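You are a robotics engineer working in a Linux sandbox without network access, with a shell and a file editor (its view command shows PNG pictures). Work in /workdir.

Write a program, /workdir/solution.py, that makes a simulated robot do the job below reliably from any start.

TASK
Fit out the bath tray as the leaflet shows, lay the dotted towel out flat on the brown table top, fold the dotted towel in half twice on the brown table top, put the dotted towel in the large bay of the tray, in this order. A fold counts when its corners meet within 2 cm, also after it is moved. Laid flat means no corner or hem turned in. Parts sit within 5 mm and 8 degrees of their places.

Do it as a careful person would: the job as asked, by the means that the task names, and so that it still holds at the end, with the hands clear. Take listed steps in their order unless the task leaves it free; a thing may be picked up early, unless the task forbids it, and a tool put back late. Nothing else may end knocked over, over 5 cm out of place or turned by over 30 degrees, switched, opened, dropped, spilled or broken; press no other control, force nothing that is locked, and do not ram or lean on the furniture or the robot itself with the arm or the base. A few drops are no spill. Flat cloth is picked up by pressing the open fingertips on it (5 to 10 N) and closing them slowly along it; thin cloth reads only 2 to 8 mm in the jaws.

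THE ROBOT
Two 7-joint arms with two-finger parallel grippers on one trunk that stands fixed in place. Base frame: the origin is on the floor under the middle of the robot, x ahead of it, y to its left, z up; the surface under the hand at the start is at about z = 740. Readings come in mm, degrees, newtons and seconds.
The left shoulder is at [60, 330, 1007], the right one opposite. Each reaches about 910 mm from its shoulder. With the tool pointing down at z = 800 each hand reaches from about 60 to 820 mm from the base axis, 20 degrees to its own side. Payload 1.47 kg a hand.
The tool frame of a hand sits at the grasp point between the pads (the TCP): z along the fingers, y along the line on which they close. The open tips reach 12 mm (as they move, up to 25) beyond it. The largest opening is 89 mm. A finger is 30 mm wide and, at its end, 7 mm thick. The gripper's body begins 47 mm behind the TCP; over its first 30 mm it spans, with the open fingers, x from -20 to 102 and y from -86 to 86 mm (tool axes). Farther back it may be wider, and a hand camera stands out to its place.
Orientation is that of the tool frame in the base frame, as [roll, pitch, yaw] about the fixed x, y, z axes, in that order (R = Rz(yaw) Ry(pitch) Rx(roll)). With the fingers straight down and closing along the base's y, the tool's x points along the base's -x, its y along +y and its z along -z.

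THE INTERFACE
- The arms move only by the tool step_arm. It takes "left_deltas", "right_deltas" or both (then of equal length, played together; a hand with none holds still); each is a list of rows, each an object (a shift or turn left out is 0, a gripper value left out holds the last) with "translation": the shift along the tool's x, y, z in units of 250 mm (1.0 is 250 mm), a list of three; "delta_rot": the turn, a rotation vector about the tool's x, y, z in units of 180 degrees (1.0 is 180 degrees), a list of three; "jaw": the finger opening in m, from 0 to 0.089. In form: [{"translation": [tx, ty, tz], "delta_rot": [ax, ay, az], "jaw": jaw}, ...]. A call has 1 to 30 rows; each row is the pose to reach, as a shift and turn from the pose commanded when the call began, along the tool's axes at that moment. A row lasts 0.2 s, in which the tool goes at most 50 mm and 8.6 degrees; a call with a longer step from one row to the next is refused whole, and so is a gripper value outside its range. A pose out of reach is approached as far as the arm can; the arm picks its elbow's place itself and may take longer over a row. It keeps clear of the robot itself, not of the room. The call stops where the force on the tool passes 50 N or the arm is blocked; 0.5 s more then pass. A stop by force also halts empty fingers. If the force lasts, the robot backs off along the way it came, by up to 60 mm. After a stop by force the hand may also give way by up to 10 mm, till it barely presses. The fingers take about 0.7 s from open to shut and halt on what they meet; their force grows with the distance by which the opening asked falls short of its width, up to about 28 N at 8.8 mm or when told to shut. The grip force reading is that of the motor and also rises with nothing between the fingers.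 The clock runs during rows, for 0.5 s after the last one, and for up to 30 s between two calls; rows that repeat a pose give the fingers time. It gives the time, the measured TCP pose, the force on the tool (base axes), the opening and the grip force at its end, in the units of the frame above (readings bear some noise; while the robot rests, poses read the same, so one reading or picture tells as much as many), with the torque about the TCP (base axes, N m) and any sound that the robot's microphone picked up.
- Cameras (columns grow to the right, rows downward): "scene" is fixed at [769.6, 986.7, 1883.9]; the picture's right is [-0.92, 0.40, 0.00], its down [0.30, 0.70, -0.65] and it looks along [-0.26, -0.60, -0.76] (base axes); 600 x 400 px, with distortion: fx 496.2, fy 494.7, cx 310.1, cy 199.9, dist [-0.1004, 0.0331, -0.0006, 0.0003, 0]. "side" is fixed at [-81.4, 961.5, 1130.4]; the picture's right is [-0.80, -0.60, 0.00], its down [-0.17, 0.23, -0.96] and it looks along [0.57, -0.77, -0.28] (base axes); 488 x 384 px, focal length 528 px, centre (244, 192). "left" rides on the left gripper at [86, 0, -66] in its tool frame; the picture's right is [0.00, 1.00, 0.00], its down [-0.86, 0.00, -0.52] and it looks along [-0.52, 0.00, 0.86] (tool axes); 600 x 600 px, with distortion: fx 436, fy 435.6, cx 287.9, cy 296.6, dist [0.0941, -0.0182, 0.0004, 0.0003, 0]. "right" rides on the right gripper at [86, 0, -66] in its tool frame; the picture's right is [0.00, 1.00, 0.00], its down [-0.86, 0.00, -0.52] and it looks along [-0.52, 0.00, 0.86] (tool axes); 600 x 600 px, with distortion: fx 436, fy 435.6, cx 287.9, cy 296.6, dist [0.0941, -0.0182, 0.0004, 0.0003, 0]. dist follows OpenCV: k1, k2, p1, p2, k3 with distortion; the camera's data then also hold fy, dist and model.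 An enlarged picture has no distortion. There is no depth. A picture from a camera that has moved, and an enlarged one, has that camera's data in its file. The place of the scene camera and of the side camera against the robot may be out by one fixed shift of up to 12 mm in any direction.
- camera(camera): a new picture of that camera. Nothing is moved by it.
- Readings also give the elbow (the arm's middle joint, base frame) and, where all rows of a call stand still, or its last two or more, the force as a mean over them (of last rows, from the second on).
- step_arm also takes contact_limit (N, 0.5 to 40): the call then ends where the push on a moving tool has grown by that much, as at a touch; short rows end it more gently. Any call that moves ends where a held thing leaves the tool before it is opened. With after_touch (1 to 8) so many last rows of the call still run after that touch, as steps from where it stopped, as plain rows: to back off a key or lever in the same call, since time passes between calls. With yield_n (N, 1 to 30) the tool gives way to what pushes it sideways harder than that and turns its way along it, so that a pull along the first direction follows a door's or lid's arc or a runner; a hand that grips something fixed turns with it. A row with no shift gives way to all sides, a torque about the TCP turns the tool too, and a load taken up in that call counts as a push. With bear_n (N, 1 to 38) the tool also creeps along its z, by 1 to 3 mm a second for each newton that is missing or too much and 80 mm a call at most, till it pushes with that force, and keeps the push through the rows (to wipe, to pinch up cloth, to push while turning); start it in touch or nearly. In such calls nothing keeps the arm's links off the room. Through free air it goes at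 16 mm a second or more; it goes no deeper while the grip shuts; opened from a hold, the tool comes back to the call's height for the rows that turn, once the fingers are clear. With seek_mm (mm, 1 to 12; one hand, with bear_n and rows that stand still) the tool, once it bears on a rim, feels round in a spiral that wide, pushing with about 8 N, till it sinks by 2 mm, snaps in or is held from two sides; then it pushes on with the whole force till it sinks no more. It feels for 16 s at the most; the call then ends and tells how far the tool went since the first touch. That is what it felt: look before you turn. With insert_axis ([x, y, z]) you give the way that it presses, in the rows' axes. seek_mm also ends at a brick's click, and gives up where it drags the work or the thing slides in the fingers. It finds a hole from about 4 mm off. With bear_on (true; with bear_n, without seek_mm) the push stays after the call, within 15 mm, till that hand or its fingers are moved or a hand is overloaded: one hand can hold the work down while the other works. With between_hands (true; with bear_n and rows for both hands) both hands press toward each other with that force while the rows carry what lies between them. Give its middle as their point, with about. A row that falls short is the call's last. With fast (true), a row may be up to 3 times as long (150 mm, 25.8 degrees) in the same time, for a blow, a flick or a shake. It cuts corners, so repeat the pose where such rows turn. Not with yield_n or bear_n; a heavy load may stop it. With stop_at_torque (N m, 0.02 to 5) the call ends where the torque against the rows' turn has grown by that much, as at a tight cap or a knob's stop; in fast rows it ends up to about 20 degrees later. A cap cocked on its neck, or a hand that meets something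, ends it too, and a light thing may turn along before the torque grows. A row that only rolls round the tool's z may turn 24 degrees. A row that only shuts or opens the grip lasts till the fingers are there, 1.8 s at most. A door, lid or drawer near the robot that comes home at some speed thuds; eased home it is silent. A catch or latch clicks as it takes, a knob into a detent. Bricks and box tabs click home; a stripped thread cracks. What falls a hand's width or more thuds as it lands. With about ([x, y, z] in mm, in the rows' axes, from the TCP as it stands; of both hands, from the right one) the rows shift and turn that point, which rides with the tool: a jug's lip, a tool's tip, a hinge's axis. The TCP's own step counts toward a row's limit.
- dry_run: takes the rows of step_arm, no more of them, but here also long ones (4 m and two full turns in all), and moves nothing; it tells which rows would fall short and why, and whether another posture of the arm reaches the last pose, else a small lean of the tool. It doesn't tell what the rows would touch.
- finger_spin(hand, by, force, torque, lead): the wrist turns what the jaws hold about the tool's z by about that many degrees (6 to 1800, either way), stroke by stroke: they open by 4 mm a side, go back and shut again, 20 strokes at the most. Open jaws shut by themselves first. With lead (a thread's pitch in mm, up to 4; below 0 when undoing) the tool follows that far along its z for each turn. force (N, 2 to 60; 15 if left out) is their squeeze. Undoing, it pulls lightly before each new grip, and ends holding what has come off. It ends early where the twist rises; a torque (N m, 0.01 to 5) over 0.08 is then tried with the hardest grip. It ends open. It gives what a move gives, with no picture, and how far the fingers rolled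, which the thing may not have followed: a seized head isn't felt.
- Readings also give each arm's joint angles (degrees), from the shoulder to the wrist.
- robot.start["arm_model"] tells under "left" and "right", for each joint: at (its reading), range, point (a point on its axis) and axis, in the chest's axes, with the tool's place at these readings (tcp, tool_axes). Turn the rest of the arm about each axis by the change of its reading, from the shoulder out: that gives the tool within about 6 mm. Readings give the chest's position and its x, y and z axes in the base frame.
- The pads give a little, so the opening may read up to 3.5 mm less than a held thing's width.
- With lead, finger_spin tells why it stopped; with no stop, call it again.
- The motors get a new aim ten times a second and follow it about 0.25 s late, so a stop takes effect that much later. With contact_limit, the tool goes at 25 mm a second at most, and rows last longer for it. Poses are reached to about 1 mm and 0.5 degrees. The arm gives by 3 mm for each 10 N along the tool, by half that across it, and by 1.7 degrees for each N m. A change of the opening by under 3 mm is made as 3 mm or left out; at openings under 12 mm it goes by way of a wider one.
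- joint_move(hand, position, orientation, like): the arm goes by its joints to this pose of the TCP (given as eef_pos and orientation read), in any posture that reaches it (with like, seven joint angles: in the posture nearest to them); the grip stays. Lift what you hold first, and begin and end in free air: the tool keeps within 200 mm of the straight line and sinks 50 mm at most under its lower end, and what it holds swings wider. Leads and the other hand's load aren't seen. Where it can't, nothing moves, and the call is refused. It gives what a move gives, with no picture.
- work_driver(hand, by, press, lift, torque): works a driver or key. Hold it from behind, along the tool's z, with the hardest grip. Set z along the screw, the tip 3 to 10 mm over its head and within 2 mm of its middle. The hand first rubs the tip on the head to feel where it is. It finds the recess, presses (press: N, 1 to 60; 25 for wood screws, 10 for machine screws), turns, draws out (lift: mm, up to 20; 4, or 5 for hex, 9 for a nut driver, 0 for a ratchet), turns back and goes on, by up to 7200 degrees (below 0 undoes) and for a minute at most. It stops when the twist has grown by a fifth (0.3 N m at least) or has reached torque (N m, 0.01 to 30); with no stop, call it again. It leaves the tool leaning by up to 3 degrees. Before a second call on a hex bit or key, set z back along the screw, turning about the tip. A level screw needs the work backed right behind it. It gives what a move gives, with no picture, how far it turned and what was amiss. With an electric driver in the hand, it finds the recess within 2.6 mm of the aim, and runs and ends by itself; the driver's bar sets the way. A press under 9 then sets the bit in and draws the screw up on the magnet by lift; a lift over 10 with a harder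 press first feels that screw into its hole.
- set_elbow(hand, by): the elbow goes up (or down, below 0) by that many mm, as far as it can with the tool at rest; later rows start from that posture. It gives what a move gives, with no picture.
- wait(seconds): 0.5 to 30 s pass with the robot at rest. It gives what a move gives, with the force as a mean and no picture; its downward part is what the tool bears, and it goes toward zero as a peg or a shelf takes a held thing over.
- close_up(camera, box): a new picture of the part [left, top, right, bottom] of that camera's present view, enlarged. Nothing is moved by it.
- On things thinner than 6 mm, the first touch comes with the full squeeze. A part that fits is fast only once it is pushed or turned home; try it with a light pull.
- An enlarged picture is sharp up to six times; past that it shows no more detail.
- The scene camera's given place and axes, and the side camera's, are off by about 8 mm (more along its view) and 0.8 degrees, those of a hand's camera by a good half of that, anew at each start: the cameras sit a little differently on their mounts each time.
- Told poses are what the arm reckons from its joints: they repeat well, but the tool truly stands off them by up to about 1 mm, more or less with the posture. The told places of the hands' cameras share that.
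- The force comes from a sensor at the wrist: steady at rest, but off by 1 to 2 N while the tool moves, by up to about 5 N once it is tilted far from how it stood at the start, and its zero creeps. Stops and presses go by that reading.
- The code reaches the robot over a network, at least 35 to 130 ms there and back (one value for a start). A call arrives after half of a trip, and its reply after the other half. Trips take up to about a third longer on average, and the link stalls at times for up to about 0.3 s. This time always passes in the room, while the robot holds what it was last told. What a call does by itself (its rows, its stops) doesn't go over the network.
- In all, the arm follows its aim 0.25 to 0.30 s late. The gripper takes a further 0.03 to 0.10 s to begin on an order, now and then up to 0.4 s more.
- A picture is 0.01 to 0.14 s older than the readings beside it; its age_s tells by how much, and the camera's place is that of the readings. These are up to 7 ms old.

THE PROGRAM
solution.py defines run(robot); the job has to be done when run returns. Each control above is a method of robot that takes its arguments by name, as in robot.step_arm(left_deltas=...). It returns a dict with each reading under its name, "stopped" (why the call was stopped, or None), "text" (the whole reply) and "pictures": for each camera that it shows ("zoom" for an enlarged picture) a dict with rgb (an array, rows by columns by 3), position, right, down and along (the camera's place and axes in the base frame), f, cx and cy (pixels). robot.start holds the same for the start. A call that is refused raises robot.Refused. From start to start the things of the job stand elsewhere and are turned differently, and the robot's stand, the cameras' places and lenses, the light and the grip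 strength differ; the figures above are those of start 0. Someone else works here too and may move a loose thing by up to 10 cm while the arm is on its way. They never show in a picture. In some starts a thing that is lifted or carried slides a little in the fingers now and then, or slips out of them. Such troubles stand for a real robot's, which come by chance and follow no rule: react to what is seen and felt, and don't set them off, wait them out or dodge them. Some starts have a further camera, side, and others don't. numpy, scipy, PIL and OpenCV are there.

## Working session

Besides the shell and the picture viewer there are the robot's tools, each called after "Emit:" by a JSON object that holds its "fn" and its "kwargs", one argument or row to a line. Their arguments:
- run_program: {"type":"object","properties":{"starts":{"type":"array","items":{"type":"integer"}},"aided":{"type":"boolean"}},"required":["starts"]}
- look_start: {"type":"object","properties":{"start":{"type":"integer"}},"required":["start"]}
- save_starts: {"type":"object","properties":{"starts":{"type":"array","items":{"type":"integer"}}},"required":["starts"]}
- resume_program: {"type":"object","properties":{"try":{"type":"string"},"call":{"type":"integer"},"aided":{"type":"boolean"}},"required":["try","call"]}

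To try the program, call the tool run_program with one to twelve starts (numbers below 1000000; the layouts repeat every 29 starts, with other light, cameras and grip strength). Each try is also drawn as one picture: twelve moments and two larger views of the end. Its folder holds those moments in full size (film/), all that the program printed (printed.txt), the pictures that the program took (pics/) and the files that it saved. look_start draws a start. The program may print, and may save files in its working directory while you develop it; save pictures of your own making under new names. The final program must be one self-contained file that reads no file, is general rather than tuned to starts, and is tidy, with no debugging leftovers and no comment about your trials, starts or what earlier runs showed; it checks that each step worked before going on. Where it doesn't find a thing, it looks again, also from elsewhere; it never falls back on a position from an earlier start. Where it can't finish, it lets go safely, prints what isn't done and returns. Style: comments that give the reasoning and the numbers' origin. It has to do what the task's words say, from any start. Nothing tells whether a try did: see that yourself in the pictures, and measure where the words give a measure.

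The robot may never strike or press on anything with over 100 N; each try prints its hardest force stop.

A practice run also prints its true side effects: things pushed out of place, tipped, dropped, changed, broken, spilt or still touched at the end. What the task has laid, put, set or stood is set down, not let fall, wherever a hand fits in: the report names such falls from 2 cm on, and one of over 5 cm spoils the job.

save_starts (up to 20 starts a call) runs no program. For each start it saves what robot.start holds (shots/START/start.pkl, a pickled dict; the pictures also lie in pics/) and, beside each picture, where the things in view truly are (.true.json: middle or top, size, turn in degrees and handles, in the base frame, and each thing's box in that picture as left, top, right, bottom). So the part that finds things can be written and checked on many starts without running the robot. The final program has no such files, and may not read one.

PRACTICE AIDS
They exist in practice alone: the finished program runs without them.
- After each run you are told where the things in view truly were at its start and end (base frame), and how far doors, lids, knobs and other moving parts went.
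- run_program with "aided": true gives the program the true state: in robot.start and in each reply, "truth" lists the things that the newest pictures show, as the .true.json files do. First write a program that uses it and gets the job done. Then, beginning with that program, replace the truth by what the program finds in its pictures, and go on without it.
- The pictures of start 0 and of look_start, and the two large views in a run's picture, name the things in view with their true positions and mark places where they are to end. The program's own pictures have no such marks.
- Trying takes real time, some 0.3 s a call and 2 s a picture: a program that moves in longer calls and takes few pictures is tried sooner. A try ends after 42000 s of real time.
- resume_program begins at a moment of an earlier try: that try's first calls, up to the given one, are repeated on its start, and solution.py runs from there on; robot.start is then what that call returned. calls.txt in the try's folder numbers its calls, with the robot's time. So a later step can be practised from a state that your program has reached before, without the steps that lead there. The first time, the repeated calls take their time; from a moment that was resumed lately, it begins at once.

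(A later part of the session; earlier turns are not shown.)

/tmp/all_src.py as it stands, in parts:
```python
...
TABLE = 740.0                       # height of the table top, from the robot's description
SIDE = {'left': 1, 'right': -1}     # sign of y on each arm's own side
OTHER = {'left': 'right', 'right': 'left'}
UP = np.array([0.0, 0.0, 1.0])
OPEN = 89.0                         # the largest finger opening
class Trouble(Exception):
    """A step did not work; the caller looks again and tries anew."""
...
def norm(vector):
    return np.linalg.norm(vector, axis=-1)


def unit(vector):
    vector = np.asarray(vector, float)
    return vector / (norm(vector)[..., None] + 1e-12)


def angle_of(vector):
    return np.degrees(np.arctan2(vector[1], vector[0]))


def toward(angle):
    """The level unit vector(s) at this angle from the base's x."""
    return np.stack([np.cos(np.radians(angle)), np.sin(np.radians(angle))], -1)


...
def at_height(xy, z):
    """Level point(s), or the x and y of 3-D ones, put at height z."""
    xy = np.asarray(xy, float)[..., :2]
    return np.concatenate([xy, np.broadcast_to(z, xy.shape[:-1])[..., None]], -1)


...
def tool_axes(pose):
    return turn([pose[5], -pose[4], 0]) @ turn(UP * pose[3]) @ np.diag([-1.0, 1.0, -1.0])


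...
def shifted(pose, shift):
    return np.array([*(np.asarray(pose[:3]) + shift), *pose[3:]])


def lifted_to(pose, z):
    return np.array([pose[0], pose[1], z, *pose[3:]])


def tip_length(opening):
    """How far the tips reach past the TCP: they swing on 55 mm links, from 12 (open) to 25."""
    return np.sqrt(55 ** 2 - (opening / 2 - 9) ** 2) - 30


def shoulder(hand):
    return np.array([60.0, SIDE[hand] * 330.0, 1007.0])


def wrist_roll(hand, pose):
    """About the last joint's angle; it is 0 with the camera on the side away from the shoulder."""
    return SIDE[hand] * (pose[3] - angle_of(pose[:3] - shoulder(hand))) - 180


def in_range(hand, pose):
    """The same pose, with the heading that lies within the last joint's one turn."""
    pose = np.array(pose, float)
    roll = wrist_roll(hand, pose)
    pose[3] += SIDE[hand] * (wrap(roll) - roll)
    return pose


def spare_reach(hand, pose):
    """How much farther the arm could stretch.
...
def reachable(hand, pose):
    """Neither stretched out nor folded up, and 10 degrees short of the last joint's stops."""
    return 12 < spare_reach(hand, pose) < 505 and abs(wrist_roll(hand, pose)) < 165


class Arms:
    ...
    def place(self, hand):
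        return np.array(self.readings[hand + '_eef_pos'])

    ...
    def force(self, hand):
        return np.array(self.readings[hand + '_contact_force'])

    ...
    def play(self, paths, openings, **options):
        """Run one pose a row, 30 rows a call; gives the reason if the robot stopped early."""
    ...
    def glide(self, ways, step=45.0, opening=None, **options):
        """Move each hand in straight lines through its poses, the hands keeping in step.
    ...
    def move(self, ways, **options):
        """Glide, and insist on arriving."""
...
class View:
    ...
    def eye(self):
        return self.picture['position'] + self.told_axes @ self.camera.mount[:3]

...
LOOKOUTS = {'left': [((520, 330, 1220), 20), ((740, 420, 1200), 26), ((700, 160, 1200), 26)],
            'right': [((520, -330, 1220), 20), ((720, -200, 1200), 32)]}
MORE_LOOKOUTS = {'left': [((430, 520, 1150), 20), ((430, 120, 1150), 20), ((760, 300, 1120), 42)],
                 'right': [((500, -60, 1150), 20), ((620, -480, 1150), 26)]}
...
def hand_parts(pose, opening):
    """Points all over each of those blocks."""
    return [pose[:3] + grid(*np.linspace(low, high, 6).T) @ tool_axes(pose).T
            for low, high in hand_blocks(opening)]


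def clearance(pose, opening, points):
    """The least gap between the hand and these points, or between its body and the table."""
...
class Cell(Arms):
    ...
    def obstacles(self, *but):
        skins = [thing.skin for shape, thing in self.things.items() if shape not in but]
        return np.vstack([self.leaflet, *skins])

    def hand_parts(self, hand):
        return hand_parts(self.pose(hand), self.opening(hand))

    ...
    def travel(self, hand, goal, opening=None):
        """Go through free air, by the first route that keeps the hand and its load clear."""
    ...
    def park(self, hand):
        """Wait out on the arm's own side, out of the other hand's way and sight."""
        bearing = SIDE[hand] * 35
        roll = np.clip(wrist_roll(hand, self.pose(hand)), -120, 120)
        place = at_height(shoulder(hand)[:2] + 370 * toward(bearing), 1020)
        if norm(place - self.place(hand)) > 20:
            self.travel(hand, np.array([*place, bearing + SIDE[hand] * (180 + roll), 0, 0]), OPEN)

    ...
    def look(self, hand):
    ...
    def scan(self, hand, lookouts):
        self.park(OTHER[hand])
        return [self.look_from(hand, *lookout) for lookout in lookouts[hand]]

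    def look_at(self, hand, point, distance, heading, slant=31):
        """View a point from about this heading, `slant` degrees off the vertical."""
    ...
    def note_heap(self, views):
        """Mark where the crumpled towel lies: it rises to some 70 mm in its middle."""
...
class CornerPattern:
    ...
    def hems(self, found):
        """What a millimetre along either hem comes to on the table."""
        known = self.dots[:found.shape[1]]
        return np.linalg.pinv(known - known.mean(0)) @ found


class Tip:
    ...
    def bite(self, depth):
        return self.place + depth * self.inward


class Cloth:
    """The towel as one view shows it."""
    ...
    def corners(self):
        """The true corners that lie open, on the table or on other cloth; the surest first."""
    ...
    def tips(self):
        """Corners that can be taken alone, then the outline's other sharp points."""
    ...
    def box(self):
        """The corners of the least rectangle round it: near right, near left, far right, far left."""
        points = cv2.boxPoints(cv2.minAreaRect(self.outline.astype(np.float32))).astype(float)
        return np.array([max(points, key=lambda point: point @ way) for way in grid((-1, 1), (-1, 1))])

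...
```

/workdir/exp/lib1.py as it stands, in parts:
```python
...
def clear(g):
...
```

```bash
cd /workdir; mkdir -p old; cp src/h_towel.py old/h_towel_027.py; cp src/i_fold.py old/i_fold_027.py
grep -ohE "STRETCHED [0-9.]+" runs/012_*/log.txt | cut -d' ' -f2 | sort -n | tr '\n' ' '; echo
cat > src/h_towel.py <<'E'


# ---------------------------------------------------------------------------------------------
# Handling cloth
# ---------------------------------------------------------------------------------------------

LAYER = 1.9             # the cloth's thickness, as the fingertips feel it
BITE = 36.0             # how far in from a corner the inner finger comes down
AHEAD, LEFTWARD = np.eye(2)


def fingertips(pose):
    """The middle of the shut fingers' ends (30 by 14), at the height of their lowest edge."""
    axes = tool_axes(pose)
    return pose[:3] + axes[:, 2] * tip_length(0) - UP * (abs(axes[2, :2]) @ [15, 7])


def tip_pose(hand, point, heading, lean=(0, 0)):
    """The pose with the shut fingertips at this point, turned and leant as the arm needs it."""
    pose = np.array([*point, heading, *lean], float)
    roll, outward = wrist_roll(hand, pose), unit(pose[:2] - shoulder(hand)[:2])
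    pose[3] += SIDE[hand] * (np.clip(roll, -158, 158) - roll)
    for _ in range(20):
        pose[:3] += point - fingertips(pose)
        spare = spare_reach(hand, pose)
        if 14 < spare < 500:
            break
        pose[4:] += 2 * outward * np.sign(100 - spare)
    return pose


def pad_end(pose, opening, side):
    """The lower edge of the pad that stands to this side."""
    axes = tool_axes(pose)
    return pose[:3] + axes @ [0, np.sign(axes[:2, 1] @ side) * opening / 2, tip_length(opening)]


def arms_meet(poses):
    """Seen from above, a wrist has to stay 130 from the other forearm, and the hands apart."""
    wrists = {hand: (pose[:3] - 247 * tool_axes(pose)[:, 2])[:2] for hand, pose in poses.items()}
    gap = min(norm(np.linspace(wrists[hand], shoulder(hand)[:2]) - wrists[OTHER[hand]]).min()
              for hand in SIDE)
    return gap < 130 or clearance(poses['left'], 30, np.vstack(hand_parts(poses['right'], 30))) < 12


def lean_apart(poses, hands):
    """Lean these hands to their own sides, about their fingertips, till the arms are clear."""
    poses = dict(poses)
    for hand in list(hands) * 14:
        if not arms_meet(poses):
            break
        pose = poses[hand]
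        poses[hand] = tip_pose(hand, fingertips(pose), pose[3], pose[4:] - [0, 3 * SIDE[hand]])
    return poses


def kept_apart(ways):
    """The same ways, with the hands leaning apart wherever two come close."""
    if len(ways) == 1:
        return ways
    stages = [lean_apart(zip(ways, poses), SIDE) for poses in zip(*ways.values())]
    return {hand: [stage[hand] for stage in stages] for hand in ways}


class Pinch:
    """A hand's way to take cloth, with the jaws closing along the tip's inward way.

    The inner finger comes down `bite` in from the edge and stays, while the outer one sweeps
    the edge up to it. `facing` is the side to which the hand's camera looks.
    """

    def __init__(self, hand, tip, facing, bite=BITE):
        self.hand, self.tip, self.facing, self.bite = hand, tip, facing, bite
        self.opening = bite + 10
        point = at_height(tip.bite(bite - self.opening / 2), TABLE)
        heading = in_range(hand, [*point, angle_of(tip.inward) + 90 * facing, 0, 0])[3]
        self.pose = tip_pose(hand, point, heading)
        self.hover = tip_pose(hand, point + 140 * UP, heading)
        self.inward = toward(self.pose[3] - 90 * facing)
        self.strain = norm(self.pose[4:])
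        # On which side of the jaws, along the tool's x, a true corner's long hem comes out.
        self.long_side = 0 if tip.hems is None else -np.sign(toward(self.pose[3]) @ tip.hems[0])


class ClothHands:
    """Looks at the towel, takes it, carries it and lets go of it."""

    def __init__(self, cell):
        self.cell = cell
        self.centre = None      # about where the towel is
        self.outline = None     # as the last overview showed it
        self.holds = {}         # by hand: the pinch with which it has the towel

    # Looking -----------------------------------------------------------------------------------

    def find(self):
        cell = self.cell
        for lookouts in (LOOKOUTS, MORE_LOOKOUTS):
            if len(cell.heap) == 0:
                cell.note_heap([view for hand in SIDE for view in cell.scan(hand, lookouts)])
        if len(cell.heap) == 0:
            raise Trouble('the towel was not found')
        self.centre, cell.heap = np.median(cell.heap, 0)[:2], np.empty((0, 3))

    def overview(self, height, hand='left'):
        """See the whole towel from above, with a hand that holds nothing."""
        cell = self.cell
        if self.centre is None:
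            self.find()
        if hand in self.holds or not self.holds and self.centre[1] < -180:
            hand = 'right'
        if OTHER[hand] not in self.holds:
            cell.park(OTHER[hand])
        for _ in range(3):
            # Aimed short of the middle, as the fingers fill the picture's lowest third.
            point = at_height(self.centre - 0.22 * height * AHEAD, TABLE)
            view = cell.look_at(hand, point, height, 180, 10)
            cloth = Cloth(view, self.centre, 330, covers=cell.hand_parts(OTHER[hand]))
            if cloth.area < 5000:
                self.centre = None
                raise Trouble('the towel is no longer where it was')
            last, self.centre, self.outline = self.centre, cloth.box().mean(0), cloth.outline
            if self.holds or not cloth.cut.any() or norm(self.centre - last) < 15:
                break
        return cloth

    def aim(self, pinch, leeway):
        """Go over the place and look again; a single corner is measured anew from there."""
        cell, hand, tip = self.cell, pinch.hand, pinch.tip
        self.make_room(hand, pinch.pose)
        cell.travel(hand, pinch.hover, OPEN)
        cloth = Cloth(cell.look(hand), tip.place, 110, covers=cell.hand_parts(OTHER[hand]))
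        for seen in cloth.tips() if pinch.bite == BITE else ():
            shift = norm(seen.place - tip.place)
            if shift < leeway and seen.inward @ tip.inward > 0.6:
                aimed = Pinch(hand, seen, pinch.facing)
                better = seen.hems is not None or tip.hems is None or shift > 10
                return aimed if better and self.can_pinch(aimed) else pinch
        near = cloth.outline[~cloth.cut & (norm(cloth.outline - tip.place) < 70)]
        if len(near) == 0 or np.quantile(cKDTree(self.outline).query(near)[0], 0.6) > leeway / 2:
            raise Trouble('the towel has moved')
        return pinch

    # Taking and letting go ---------------------------------------------------------------------

    def is_clear(self, hand, way, opening):
        points = self.cell.obstacles()
        return (all(reachable(hand, pose) for pose in way)
                and all(clearance(pose, opening, points) > 4 for pose in way[::-1]))

    def first_clear(self, plans):
        for ways in map(kept_apart, plans):
            if all(self.is_clear(hand, way, 10) for hand, way in ways.items()):
                return ways
        raise Trouble('there is no room to lay the towel')

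    def can_pinch(self, pinch):
        return (pinch.strain < 7 and pinch.pose[0] > self.cell.table_edge
                and self.is_clear(pinch.hand, [pinch.hover, pinch.pose], pinch.opening))

    def make_room(self, hand, pose):
        """Get the other hand out of the way of this pose: it parks, or leans if it holds cloth."""
        cell, other = self.cell, OTHER[hand]
        poses = {hand: pose, other: cell.pose(other)}
        if arms_meet(poses) and other in self.holds:
            leant = lean_apart(poses, [other])[other]
            cell.move(self.first_clear({other: [shifted(leant, rise * UP)]} for rise in (0, 20, 40)))
        elif arms_meet(poses):
            cell.park(other)

    def touch(self, hand, pose, opening, height):
        """Feel down toward a pose from that far above; gives it as it is at the first touch."""
        cell = self.cell
        cell.move({hand: shifted(pose, height * UP)}, opening=opening)
        cell.glide({hand: shifted(pose, -5 * UP)}, step=4, contact_limit=3)
        return lifted_to(pose, cell.place(hand)[2] + 0.3 * max(cell.force(hand)[2], 0))

    def close_on(self, pinch):
        """Press the open fingertips down, shut them slowly and lift what they have."""
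        cell, hand, widest = self.cell, pinch.hand, pinch.opening
        self.make_room(hand, pinch.pose)
        pose = self.touch(hand, pinch.pose, widest, 20 if pinch.tip.score > 0.6 else 45)
        anchor = pad_end(pose, widest, pinch.inward)
        gap = np.clip(pad_end(pose, widest, -pinch.inward)[2] - TABLE - 1, 0, 9) * pinch.tip.free

        def standing(opening):
            """The inner finger on the cloth, and the hand leant till the outer meets the table."""
            lean = np.degrees(gap / (max(opening, 0.6 * widest) + 7)) * pinch.inward
            leant = pose + [0, 0, 0, 0, *lean]
            return shifted(leant, anchor - pad_end(leant, opening, pinch.inward))

        if gap > LAYER:
            anchor = pad_end(self.touch(hand, standing(widest), widest, 6), widest, pinch.inward)
        openings = np.r_[widest, np.linspace(widest, 0, int(widest / 6) + 2), 0, 0]
        # Arm and pads give 0.45 mm a newton, so 3.5 mm past the first touch press with 8 N. The
        # fingers are a row late, and a row that moved them alone would wait for them.
        path = [shifted(standing(opening), (0.4 * (row % 2) - 3.7) * UP)
                for row, opening in enumerate([widest, *openings[:-1]])]
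        cell.play({hand: path}, openings)
        cell.glide({hand: tip_pose(hand, anchor + 22 * UP, pose[3])}, step=15)
        if self.has_cloth(hand):
            self.holds[hand] = pinch

    def has_cloth(self, hand):
        return 1.0 < self.cell.opening(hand) < 22

    def take(self, *pinches):
        """Pinch with one hand after the other; one that misses looks and tries again."""
        if not all(map(self.can_pinch, pinches)):
            raise Trouble('the hands cannot take the towel where it lies')
        for pinch in pinches:
            for leeway in (25, 50, 50):
                if pinch.hand not in self.holds:
                    self.close_on(self.aim(pinch, leeway))
            if pinch.hand not in self.holds:
                raise Trouble(f'the {pinch.hand} hand does not get hold of the towel')

    def carry(self, ways, step=30):
        self.cell.move(ways, step=step)
        if not all(map(self.has_cloth, self.holds)):
            raise Trouble('the towel slipped out')

    def let_go(self, hand, outward, floor=TABLE, reach=24):
        """Open, and lay the end that stood in the jaws over outward, as the cloth keeps a bend.

        The inner finger stays at first, then swings round the bend so as not to drag, and pats
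        the end down at `reach` from there.
        """
        cell, pose = self.cell, self.cell.pose(hand)
        root = at_height(fingertips(pose), floor)

        def at(out, rise):
            return tip_pose(hand, root + [*out * outward, rise], pose[3])

        self.make_room(hand, at(0, 7))
        if norm(pose - at(0, 7)) > 4:
            cell.glide({hand: at(0, 7)})
        openings = np.array([10, 20, 30, 30])
        cell.play({hand: [at(opening / 2, 8) for opening in openings]}, openings)
        self.holds.pop(hand, None)
        swing = [at(15 + share * reach, rise) for share, rise in ((0, 18), (0.6, 18), (0.9, 10), (1, 0))]
        if reach and self.is_clear(hand, swing, 30):
            cell.glide({hand: swing}, step=6, contact_limit=5)
        cell.move({hand: [lifted_to(cell.pose(hand), floor + 65), at(10, 110)]})

    # Smoothing ---------------------------------------------------------------------------------

    def point_at(self, hand, corner, marks):
        """Bring the shut fingers over a corner; gives their poses for (depth, height) marks."""
        cell = self.cell
        points = [at_height(corner.bite(depth), TABLE + height) for depth, height in marks]
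        for spin, lean in itertools.product((90, 135, 45, 0), (0, 12, 24)):
            headings = [in_range(hand, [*points[0], heading, 0, 0])[3]
                        for heading in angle_of(corner.inward) + spin + np.array([0, 180])]
            for heading in sorted(headings, key=lambda heading: abs(heading - cell.pose(hand)[3])):
                way = [tip_pose(hand, point, heading, -lean * corner.inward) for point in points]
                if self.is_clear(hand, way, 4):
                    self.make_room(hand, way[0])
                    cell.travel(hand, shifted(way[0], 60 * UP), 0)
                    return way
        raise Trouble(f'the {hand} hand cannot get at a corner')

    def stroke(self, corners, below=0):
        """Lay these hands' corners over outward, from just clear of flat cloth, and pat them."""
        cell, start = self.cell, 45 + 2 * max(corner.missing for corner in corners.values())
        marks = np.add([(start, 20), (start, 5), (30, 5.5), (18, 7), (10, 4), (10, 0), (10, 0),
                        (10, 10)], [0, below])
        ways = {hand: self.point_at(hand, corner, marks) for hand, corner in corners.items()}
        cell.move({hand: way[0] for hand, way in ways.items()})
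        cell.move(ways, step=12)
        cell.move({hand: shifted(way[-1], 80 * UP) for hand, way in ways.items()})

    def slide(self, corners, shifts):
        """Press these hands' fingertips on near corners, and take the top layer through shifts."""
        cell, ways = self.cell, {}
        for hand, corner in corners.items():
            pose = self.touch(hand, self.point_at(hand, corner, [(34, 0)])[0], 0, 20)
            marks = np.repeat([(0, 0), *shifts[hand]], 2, 0)    # 2 mm past the touch are 4 N
            ways[hand] = [shifted(pose, [*shift, -2]) for shift in marks]
            ways[hand].append(shifted(ways[hand][-1], 16 * UP))
        cell.move(ways, step=9)
        cell.move({hand: shifted(way[-1], 75 * UP) for hand, way in ways.items()})
E
cat src/f_parts.py
```

```text
174.8 230.7 238.0 250.5 250.6 252.8 257.2 261.2 265.6 268.1 277.7 285.1 286.1 287.9 290.2 292.4 294.0 298.5 316.2 316.3 325.8 333.8 334.2 340.2 341.9 342.4 347.0 347.1 347.1 347.5 348.5 349.1 349.4 349.5 350.7 351.4 351.5 352.4 353.6 354.6 362.3 362.6 363.0 363.2 363.6 364.6 364.6 365.2 365.4 365.5 369.6 370.2 370.7 373.8 378.9 379.0 383.7 388.1 395.9 409.0 438.7 439.1 439.5 439.9 439.9 439.9 440.0 440.3 440.4 440.6 441.0 


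# ---------------------------------------------------------------------------------------------
# Fitting out the tray
# ---------------------------------------------------------------------------------------------

# The leaflet's steps in its order: the part, what it goes into, where its middle then is in
# that thing's axes, and how deep it goes in.
LEAFLET_STEPS = ((STAND, TRAY, (47.1, 108, 10), 36),
                 (GREEN, STAND, (-HOLE_PITCH, 0, 20), 50),
                 (PLAIN, STAND, (0, 0, 20), 50),
                 (ORANGE, STAND, (HOLE_PITCH, 0, 20), 50),
                 (DISH, TRAY, (-78.4, 108, 10), 36),
                 (SOAP, DISH, (0, 0, 30), 8))

# How far below a part's top the fingertips go. It leaves some 22 mm of pad for a part that
# slides; the price is that the part sinks the last 2 to 10 mm into its seat by itself.
GRIP_DEPTH = {STAND: 23, DISH: 23, SOAP: 21, GREEN: 48, PLAIN: 48, ORANGE: 48}
HELD = (1, 1, 4, 0.3, 1.5, 0.5)         # how far a part may be from where the jaws took it
LOOSE = (5, 5, 8, 4, 4, 4)              # lets a part that sits badly show it


def carried(hand, grasp, part, goal):
    """The pose at which a part, taken with this grasp, stands at the goal."""
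    spin = goal.axes @ part.axes.T
    place = goal.centre + spin @ (grasp[:3] - part.centre)
    return in_range(hand, pose_from(place, spin @ tool_axes(grasp), 0))


def backed_off(pose, distance):
    return shifted(pose, -distance * tool_axes(pose)[:, 2])


def hover_over(grasp):
    """Above the grasp, with the open fingertips higher than any part."""
    pose = backed_off(grasp, 45)
    return lifted_to(pose, max(pose[2], TABLE + 135))


class Fitter:
    """Puts the six parts into the tray.

    Only the right hand reaches the tray and mostly only the left one the parts, so the left
    hand sets each part down where the right one can take it.
    """

    def __init__(self, cell):
        self.cell = cell

    # Planning ----------------------------------------------------------------------------------

    def awkwardness(self, hand, pose, shape, points):
        """A cost for having the open hand round a part at this pose; infinite if it cannot be."""
        if not (reachable(hand, pose) and reachable(hand, shifted(hover_over(pose), 70 * UP))):
            return np.inf
        opening = shape.size[1] + 14
        gap = min(clearance(pose, opening, points), clearance(hover_over(pose), OPEN, points),
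                  clearance(pose, opening, self.cell.leaflet) - 10)
        on_cloth = clearance(pose, opening, self.cell.heap) < 3
        return np.inf if gap < 2 else (3 * max(14 - gap, 0) + 25 * on_cloth
                                       + 0.08 * abs(wrist_roll(hand, pose)))

    def grasps(self, hand, part, may_lean):
        """Costs and poses for taking an upright part across its width, cheapest first."""
        shape = part.shape
        points = self.cell.obstacles(shape)
        headings = part.yaw + np.arange(0, 360, shape.period or 15)
        pitches = (0, 12, -12, 24, -24, 36, -36) if may_lean else [0]
        rolls = (0, 8, -8, 16, -16, 24, -24) if may_lean and shape.period else [0]
        offsets = (0, 24, -24) if shape is STAND else [0]
        found = []
        for heading, pitch, roll, offset in grid(headings, pitches, rolls, offsets):
            axes = turn(UP * heading) @ turn([roll, 0, 0]) @ tool_axes([0, 0, 0, 0, pitch, 0])
            pad = part.world([offset, 0, shape.size[2] / 2 - GRIP_DEPTH[shape] + 6])
            if shape in (STAND, DISH) and may_lean:
                pad[2] -= 8         # room to spare on the table, for the higher of two tilted pads
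            place = pad - axes[:, 2] * (tip_length(shape.size[1]) - 6)
            pose = in_range(hand, pose_from(place, axes, 0))
            cost = self.awkwardness(hand, pose, shape, points)
            if cost < np.inf:
                found.append((cost + abs(pitch) + 2 * abs(roll) + abs(offset) / 2, pose))
        return sorted(found, key=lambda pair: pair[0])[:12]

    def cheapest(self, hand, grasps, part, goals, points):
        """The best pair of a grasp and one of these goals, or None."""
        best = (np.inf, None)
        for (cost, grasp), goal in itertools.product(grasps, goals):
            if cost < best[0]:
                put = carried(hand, grasp, part, goal)
                cost += self.awkwardness(hand, put, part.shape, points)
                best = min(best, (cost, (grasp, goal)), key=lambda pair: pair[0])
        return best[1]

    def plan_fitting(self, part, seat, base):
        goals = [seat.moved(0, UP * spin) for spin in range(0, 360, part.shape.period or 15)]
        points = self.cell.obstacles(part.shape, base, TRAY)
        return self.cheapest('right', self.grasps('right', part, False)[:4], part, goals, points)

    def free_places(self, shape, *hands):
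        """Ways to stand a part on bare table within reach of these hands, roomiest first."""
        cell = self.cell
        points = np.vstack([cell.obstacles(shape), cell.heap])
        tree = cKDTree(points[:, :2])
        spots = grid(np.arange(max(cell.table_edge + 45, 300), 720, 15), np.arange(-240, 600, 15))
        for hand in hands:
            spots = spots[norm(spots - shoulder(hand)[:2]) < 670]
        room = np.minimum(tree.query(spots)[0], spots[:, 0] - cell.table_edge + 10)
        merit = np.minimum(room, 115) - 0.04 * norm(spots - cell.things[TRAY].centre[:2])
        for spot in spots[np.argsort(-merit)[:60]]:
            for yaw in sorted(range(-150, 181, 30), key=abs):
                place = Thing.on_table(shape, spot, turn(UP * yaw))
                outline = place.skin[:, :2]
                if tree.query(outline)[0].min() > 14 and outline[:, 0].min() > cell.table_edge + 15:
                    yield place

    def plan_hand_over(self, part, seat, base):
        points = self.cell.obstacles(part.shape)
        for hand in SIDE:
            grasps = self.grasps(hand, part, True)
            for place in self.free_places(part.shape, hand, 'right') if grasps else ():
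                plan = self.cheapest(hand, grasps, part, [place], points)
                if plan and self.plan_fitting(place, seat, base):
                    return hand, *plan
        raise Trouble(f'no hand can take the {part.shape.name} where it stands')

    # Handling ----------------------------------------------------------------------------------

    def pick(self, hand, part, grasp):
        """Look once more from just above, then take the part and lift it."""
        cell, shape = self.cell, part.shape
        cell.park(OTHER[hand])
        cell.travel(hand, hover_over(grasp), OPEN)
        if not cell.recheck(cell.look(hand), shape):
            del cell.things[shape]
            raise Trouble(f'the {shape.name} is no longer where it was')
        seen = cell.things[shape]
        if norm(seen.skin - part.skin).max() > 10:
            raise Trouble(f'the {shape.name} has moved')
        grasp, width = carried(hand, grasp, part, seen), shape.size[1]
        points = np.vstack([cell.obstacles(shape), cell.heap])
        opening = next((width + spare for spare in (30, 22) if
                        clearance(grasp, width + spare, points) > 4), width + 14)
        cell.grip(opening, hand)
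        cell.move({hand: backed_off(grasp, GRIP_DEPTH[shape] + 18)})
        if cell.glide({hand: grasp}, step=5, contact_limit=8):
            raise Trouble(f'the fingers met something on their way round the {shape.name}')
        cell.grip(0, hand)
        if not -5 < cell.opening(hand) - width < 9:
            raise Trouble(f'the jaws did not close on the {shape.name}')
        self.note_grip(hand, cell.things.pop(shape))
        cell.move({hand: shifted(cell.pose(hand), 25 * UP)})

    def note_grip(self, hand, part):
        """The jaws centre a part between them, and square a flat-sided one to themselves."""
        axes = self.cell.axes(hand)
        if part.shape.period:
            part = part.moved(0, UP * wrap(angle_of(axes[:, 1]) - part.yaw, 90))
        centre = (part.centre - self.cell.place(hand)) @ axes
        if abs(axes[2, 1]) < 0.05:
            centre[1] = 0
        self.cell.loads[hand] = Thing(part.shape, centre, axes.T @ part.axes)

    def lower(self, hand, put, step):
        """Lower the load toward `put` till it bears; gives how far above `put` it stopped.

        A stop acts a good row late, and each millimetre too far presses with 3 N.
        """
        heights = np.arange(0, self.cell.place(hand)[2] - put[2] - step / 2, step)[::-1]
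        path = [shifted(put, height * UP) for height in heights]
        self.cell.play({hand: path}, [None] * len(path), contact_limit=5)
        return self.cell.place(hand)[2] - put[2]

    def let_go(self, hand, part):
        """Open a little, rise along the fingers, and note where the part should now be."""
        cell = self.cell
        if cell.opening(hand) < 8:
            raise Trouble(f'the {part.shape.name} slipped out')
        cell.grip(min(cell.opening(hand) + 16, OPEN), hand)
        del cell.loads[hand]
        cell.things[part.shape] = part
        pose = cell.pose(hand)
        cell.move({hand: [backed_off(pose, 45), hover_over(pose)]}, step=25)

    def set_down(self, hand, place):
        cell = self.cell
        put = carried(hand, cell.pose(hand), cell.load_at(hand, cell.pose(hand)), place)
        cell.travel(hand, shifted(put, 25 * UP))
        self.lower(hand, shifted(put, -2 * UP), 2.5)
        self.let_go(hand, place)

    def sight_seat(self, seat, base):
        """Measure the seat and the held part in one picture, so that the camera's error cancels.

        The picture is taken from over the large bay, as the part would hide its seat. Only the
        stand can be measured in the jaws: the other parts are glossy and mirror the tray.
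        """
        cell = self.cell
        holder = cell.things[base]
        put = carried('right', cell.pose('right'), cell.load_at('right', cell.pose('right')), seat)
        cell.travel('right', shifted(put, cell.things[TRAY].axes @ [-10, -65, seat.sunk + 30]))
        view, part = cell.look('right'), cell.load_at('right', cell.pose('right'))
        if part.shape is STAND:
            slid = best_of(confirm(view, part.moved(-slide * UP), 2, freedom=HELD)
                           for slide in (0, 4, 8, 12, 16))
            part = slid if is_sure(slid, 1.5) else part
        seen = confirm(view, holder, 5, cell.covers(base), least=0.1)
        if not is_sure(seen):
            raise Trouble(f'the {base.name} is no longer where it was')
        return part, seat.riding(holder, seen)

    def insert(self, seat, base):
        """Put the right hand's part into its seat, which leaves under 1 mm of play a side."""
        cell = self.cell
        part, seat = self.sight_seat(seat, base)
        put = carried('right', cell.pose('right'), part, seat)
        mouth = put[2] + seat.sunk
        tips_clear = cell.things[base].skin[:, 2].max() + tip_length(cell.opening('right')) + 1
        put = lifted_to(put, max(put[2] - 1, tips_clear))
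        cell.move({'right': lifted_to(put, mouth + 18)})
        # A part that has slid in the jaws reaches the bottom early, by 12 mm at the most.
        deep_enough = min(12, mouth - put[2] - 2)
        if self.lower('right', put, 2.5) > deep_enough:
            cell.call('step_arm', right_deltas=[{}] * 3, bear_n=4, seek_mm=4)
            if self.lower('right', put, 2.5) > 12:
                raise Trouble(f'the {part.shape.name} does not go in')
        self.let_go('right', seat)

    # The steps ---------------------------------------------------------------------------------

    def seat(self, shape, base, place, depth):
        holder = self.cell.things[base]
        return Thing(shape, holder.world(place), holder.axes, depth)

    def is_seated(self, step):
        """Judge from a fresh picture; the task allows 5 mm and 8 degrees."""
        cell, shape = self.cell, step[0]
        view, seat = cell.view_tray(), self.seat(*step)
        part = confirm(view, seat, 8, cell.covers(shape), LOOSE)
        if not cell.recheck(view, shape):
            del cell.things[shape]
        return (is_sure(part, 0.7) and norm(part.centre - seat.centre) < 4.5
                and part.axes[2, 2] > np.cos(np.radians(5)))

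    def find(self, shape):
        for lookouts, hand in itertools.product((LOOKOUTS, MORE_LOOKOUTS), SIDE):
            if self.cell.spot(self.cell.scan(hand, lookouts), shape, UPRIGHT):
                return
        raise Trouble(f'the {shape.name} was not found')

    def advance(self, step):
        """Do the next thing for this step's part; tells if it is now in its seat."""
        shape, base = step[:2]
        if shape not in self.cell.things:
            self.find(shape)
        part, seat = self.cell.things[shape], self.seat(*step)
        plan = self.plan_fitting(part, seat, base)
        if plan:
            self.pick('right', part, plan[0])
            self.insert(plan[1], base)
            return self.is_seated(step)
        hand, grasp, spot = self.plan_hand_over(part, seat, base)
        self.pick(hand, part, grasp)
        self.set_down(hand, spot)
        return False

    def recover(self):
        """Empty the hands and lift them clear."""
        cell = self.cell
        for hand in SIDE:
            if hand in cell.loads and cell.opening(hand) > 8:
                self.set_down(hand, next(self.free_places(cell.loads[hand].shape, hand)))
            cell.loads.pop(hand, None)
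            if cell.place(hand)[2] < TABLE + 130:
                cell.grip(min(cell.opening(hand) + 14, OPEN), hand)
                cell.glide({hand: hover_over(cell.pose(hand))})

    def fit(self, step):
        troubled = False
        for _ in range(7):
            try:
                if troubled:
                    self.recover()
                    self.cell.view_tray()
                troubled = False
                if self.advance(step):
                    return True
            except Trouble as trouble:
                print(f'Trying again: {trouble}.')
                troubled = True
        self.recover()
        return False

    def fit_out(self):
        """Follow the leaflet's steps; gives the parts that could not be fitted."""
        left_out = []
        for step in LEAFLET_STEPS:
            if step[1] in left_out or not self.fit(step):
                left_out.append(step[0])
        return left_out
```

```bash
cd /workdir && ls && wc -l src/*.py && cat src/a_rig.py
```

```text
__pycache__
exp
old
pics
runs
shots
solution.py
src
start0
tools
   214 src/a_rig.py
   146 src/b_models.py
   240 src/c_vision.py
    99 src/d_scene.py
   296 src/e_cell.py
   299 src/f_parts.py
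   167 src/g_cloth.py
   282 src/h_towel.py
   339 src/i_fold.py
    11 src/z_run.py
  2093 total
"""Fit out the bath tray, lay the dotted towel flat, fold it twice and stow it in the tray.

Everything is found with the two hand cameras: the fixed cameras stand anywhere in the room
and are often hidden by the arms. Lengths are in mm, angles in degrees, forces in N, and
places are in the base frame unless a comment says otherwise.
"""
import contextlib
import itertools

import cv2
import numpy as np
from scipy.optimize import least_squares
from scipy.spatial import cKDTree
from scipy.spatial.transform import Rotation

TABLE = 740.0                       # height of the table top, from the robot's description
SIDE = {'left': 1, 'right': -1}     # sign of y on each arm's own side
OTHER = {'left': 'right', 'right': 'left'}
UP = np.array([0.0, 0.0, 1.0])
OPEN = 89.0                         # the largest finger opening


class Trouble(Exception):
    """A step did not work; the caller looks again and tries anew."""


# ---------------------------------------------------------------------------------------------
# Geometry
# ---------------------------------------------------------------------------------------------

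def norm(vector):
    return np.linalg.norm(vector, axis=-1)


def unit(vector):
    vector = np.asarray(vector, float)
    return vector / (norm(vector)[..., None] + 1e-12)


def angle_of(vector):
    return np.degrees(np.arctan2(vector[1], vector[0]))


def toward(angle):
    """The level unit vector(s) at this angle from the base's x."""
    return np.stack([np.cos(np.radians(angle)), np.sin(np.radians(angle))], -1)


def wrap(angle, period=360):
    return (angle + period / 2) % period - period / 2


def turn(vector):
    """Rotation matrix for a rotation vector in degrees."""
    return cv2.Rodrigues(np.radians(np.asarray(vector, float)))[0]


def at_height(xy, z):
    """Level point(s), or the x and y of 3-D ones, put at height z."""
    xy = np.asarray(xy, float)[..., :2]
    return np.concatenate([xy, np.broadcast_to(z, xy.shape[:-1])[..., None]], -1)


def grid(*axes):
    return np.stack(np.meshgrid(*axes, indexing='ij'), -1).reshape(-1, len(axes)).astype(float)


# ---------------------------------------------------------------------------------------------
# The arms
#
# A pose is [x, y, z, heading, lean x, lean y]. The heading is the direction of the tool's -x
# (the way the hand camera looks) with the fingers down; the lean then tips the fingers toward
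# the base's x and y. Headings are not wrapped: they follow the last joint through its range.
# ---------------------------------------------------------------------------------------------

def tool_axes(pose):
    return turn([pose[5], -pose[4], 0]) @ turn(UP * pose[3]) @ np.diag([-1.0, 1.0, -1.0])


def pose_from(place, axes, near):
    """The pose with these tool axes whose heading is within half a turn of `near`."""
    lean = unit(axes[:2, 2]) * np.degrees(np.arccos(np.clip(-axes[2, 2], -1, 1)))
    heading = angle_of(-turn([-lean[1], lean[0], 0]) @ axes[:, 0])
    return np.array([*place, near + wrap(heading - near), *lean])


def shifted(pose, shift):
    return np.array([*(np.asarray(pose[:3]) + shift), *pose[3:]])


def lifted_to(pose, z):
    return np.array([pose[0], pose[1], z, *pose[3:]])


def tip_length(opening):
    """How far the tips reach past the TCP: they swing on 55 mm links, from 12 (open) to 25."""
    return np.sqrt(55 ** 2 - (opening / 2 - 9) ** 2) - 30


def shoulder(hand):
    return np.array([60.0, SIDE[hand] * 330.0, 1007.0])


def wrist_roll(hand, pose):
    """About the last joint's angle; it is 0 with the camera on the side away from the shoulder."""
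    return SIDE[hand] * (pose[3] - angle_of(pose[:3] - shoulder(hand))) - 180


def in_range(hand, pose):
    """The same pose, with the heading that lies within the last joint's one turn."""
    pose = np.array(pose, float)
    roll = wrist_roll(hand, pose)
    pose[3] += SIDE[hand] * (wrap(roll) - roll)
    return pose


def spare_reach(hand, pose):
    """How much farther the arm could stretch.

    From arm_model: the wrist's centre lies 247 behind the TCP and 76 to the shoulder's side of
    the tool's axis, and upper arm and forearm are 649 long together.
    """
    along = tool_axes(pose)[:, 2]
    back = shoulder(hand) - (pose[:3] - 247 * along)
    return 649 - norm(back - 76 * unit(back - along * (back @ along)))


def reachable(hand, pose):
    """Neither stretched out nor folded up, and 10 degrees short of the last joint's stops."""
    return 12 < spare_reach(hand, pose) < 505 and abs(wrist_roll(hand, pose)) < 165


class Arms:
    """Moves the hands through poses and keeps the latest readings."""

    def __init__(self, robot):
        self.robot = robot
        self.readings = robot.start

    def call(self, control, **arguments):
        try:
            reply = getattr(self.robot, control)(**arguments)
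        except self.robot.Refused as refusal:
            raise Trouble(f'{control} was refused: {refusal}') from refusal
        if 'left_eef_pos' in reply:
            self.readings = reply
        return reply

    def place(self, hand):
        return np.array(self.readings[hand + '_eef_pos'])

    def axes(self, hand):
        angles = self.readings[hand + '_orientation']
        return Rotation.from_euler('xyz', angles, degrees=True).as_matrix()

    def opening(self, hand):
        return self.readings[hand + '_gripper_width']

    def force(self, hand):
        return np.array(self.readings[hand + '_contact_force'])

    def pose(self, hand):
        roll = self.readings[hand + '_joint angles'][6]
        near = angle_of(self.place(hand) - shoulder(hand)) + SIDE[hand] * (180 + roll)
        return pose_from(self.place(hand), self.axes(hand), near)

    def row(self, hand, pose, opening):
        axes = self.axes(hand)
        spin = Rotation.from_matrix(axes.T @ tool_axes(pose)).as_rotvec() / np.pi
        row = {'translation': ((pose[:3] - self.place(hand)) @ axes / 250).tolist(),
               'delta_rot': spin.tolist()}
        if opening is not None:
            row['jaw'] = float(opening) / 1000
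        return row

    def play(self, paths, openings, **options):
        """Run one pose a row, 30 rows a call; gives the reason if the robot stopped early."""
        for first in range(0, len(openings), 30):
            part = slice(first, first + 30)
            rows = {hand + '_deltas': [self.row(hand, *aim)
                                       for aim in zip(path[part], openings[part])]
                    for hand, path in paths.items()}
            stopped = self.call('step_arm', **rows, **options)['stopped']
            if stopped:
                return stopped
        return None

    def glide(self, ways, step=45.0, opening=None, **options):
        """Move each hand in straight lines through its poses, the hands keeping in step.

        A row may go 50 mm and 8.6 degrees; the rest is room for the gap between the measured
        and the commanded pose.
        """
        ways = {hand: np.vstack([self.pose(hand), way]) for hand, way in ways.items()}
        legs = np.diff(list(ways.values()), axis=1)
        counts = np.maximum(norm(legs[..., :3]) / step,
                            (abs(legs[..., 3]) + norm(legs[..., 4:])) / 7.7).max(0)
        marks = np.concatenate([[0], np.cumsum(np.floor(counts) + 1)])
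        ticks = np.arange(1, marks[-1] + 1)
        paths = {hand: np.stack([np.interp(ticks, marks, column) for column in way.T], 1)
                 for hand, way in ways.items()}
        return self.play(paths, [opening] * len(ticks), **options)

    def move(self, ways, **options):
        """Glide, and insist on arriving."""
        stopped = self.glide(ways, **options)
        if stopped:
            raise Trouble(f'the move was stopped: {stopped}')
        for hand, way in ways.items():
            if norm(np.atleast_2d(way)[-1, :3] - self.place(hand)) > 12:
                raise Trouble(f'the {hand} hand fell short')

    def grip(self, opening, *hands):
        self.call('step_arm', **{hand + '_deltas': [{'jaw': opening / 1000}] for hand in hands})
```

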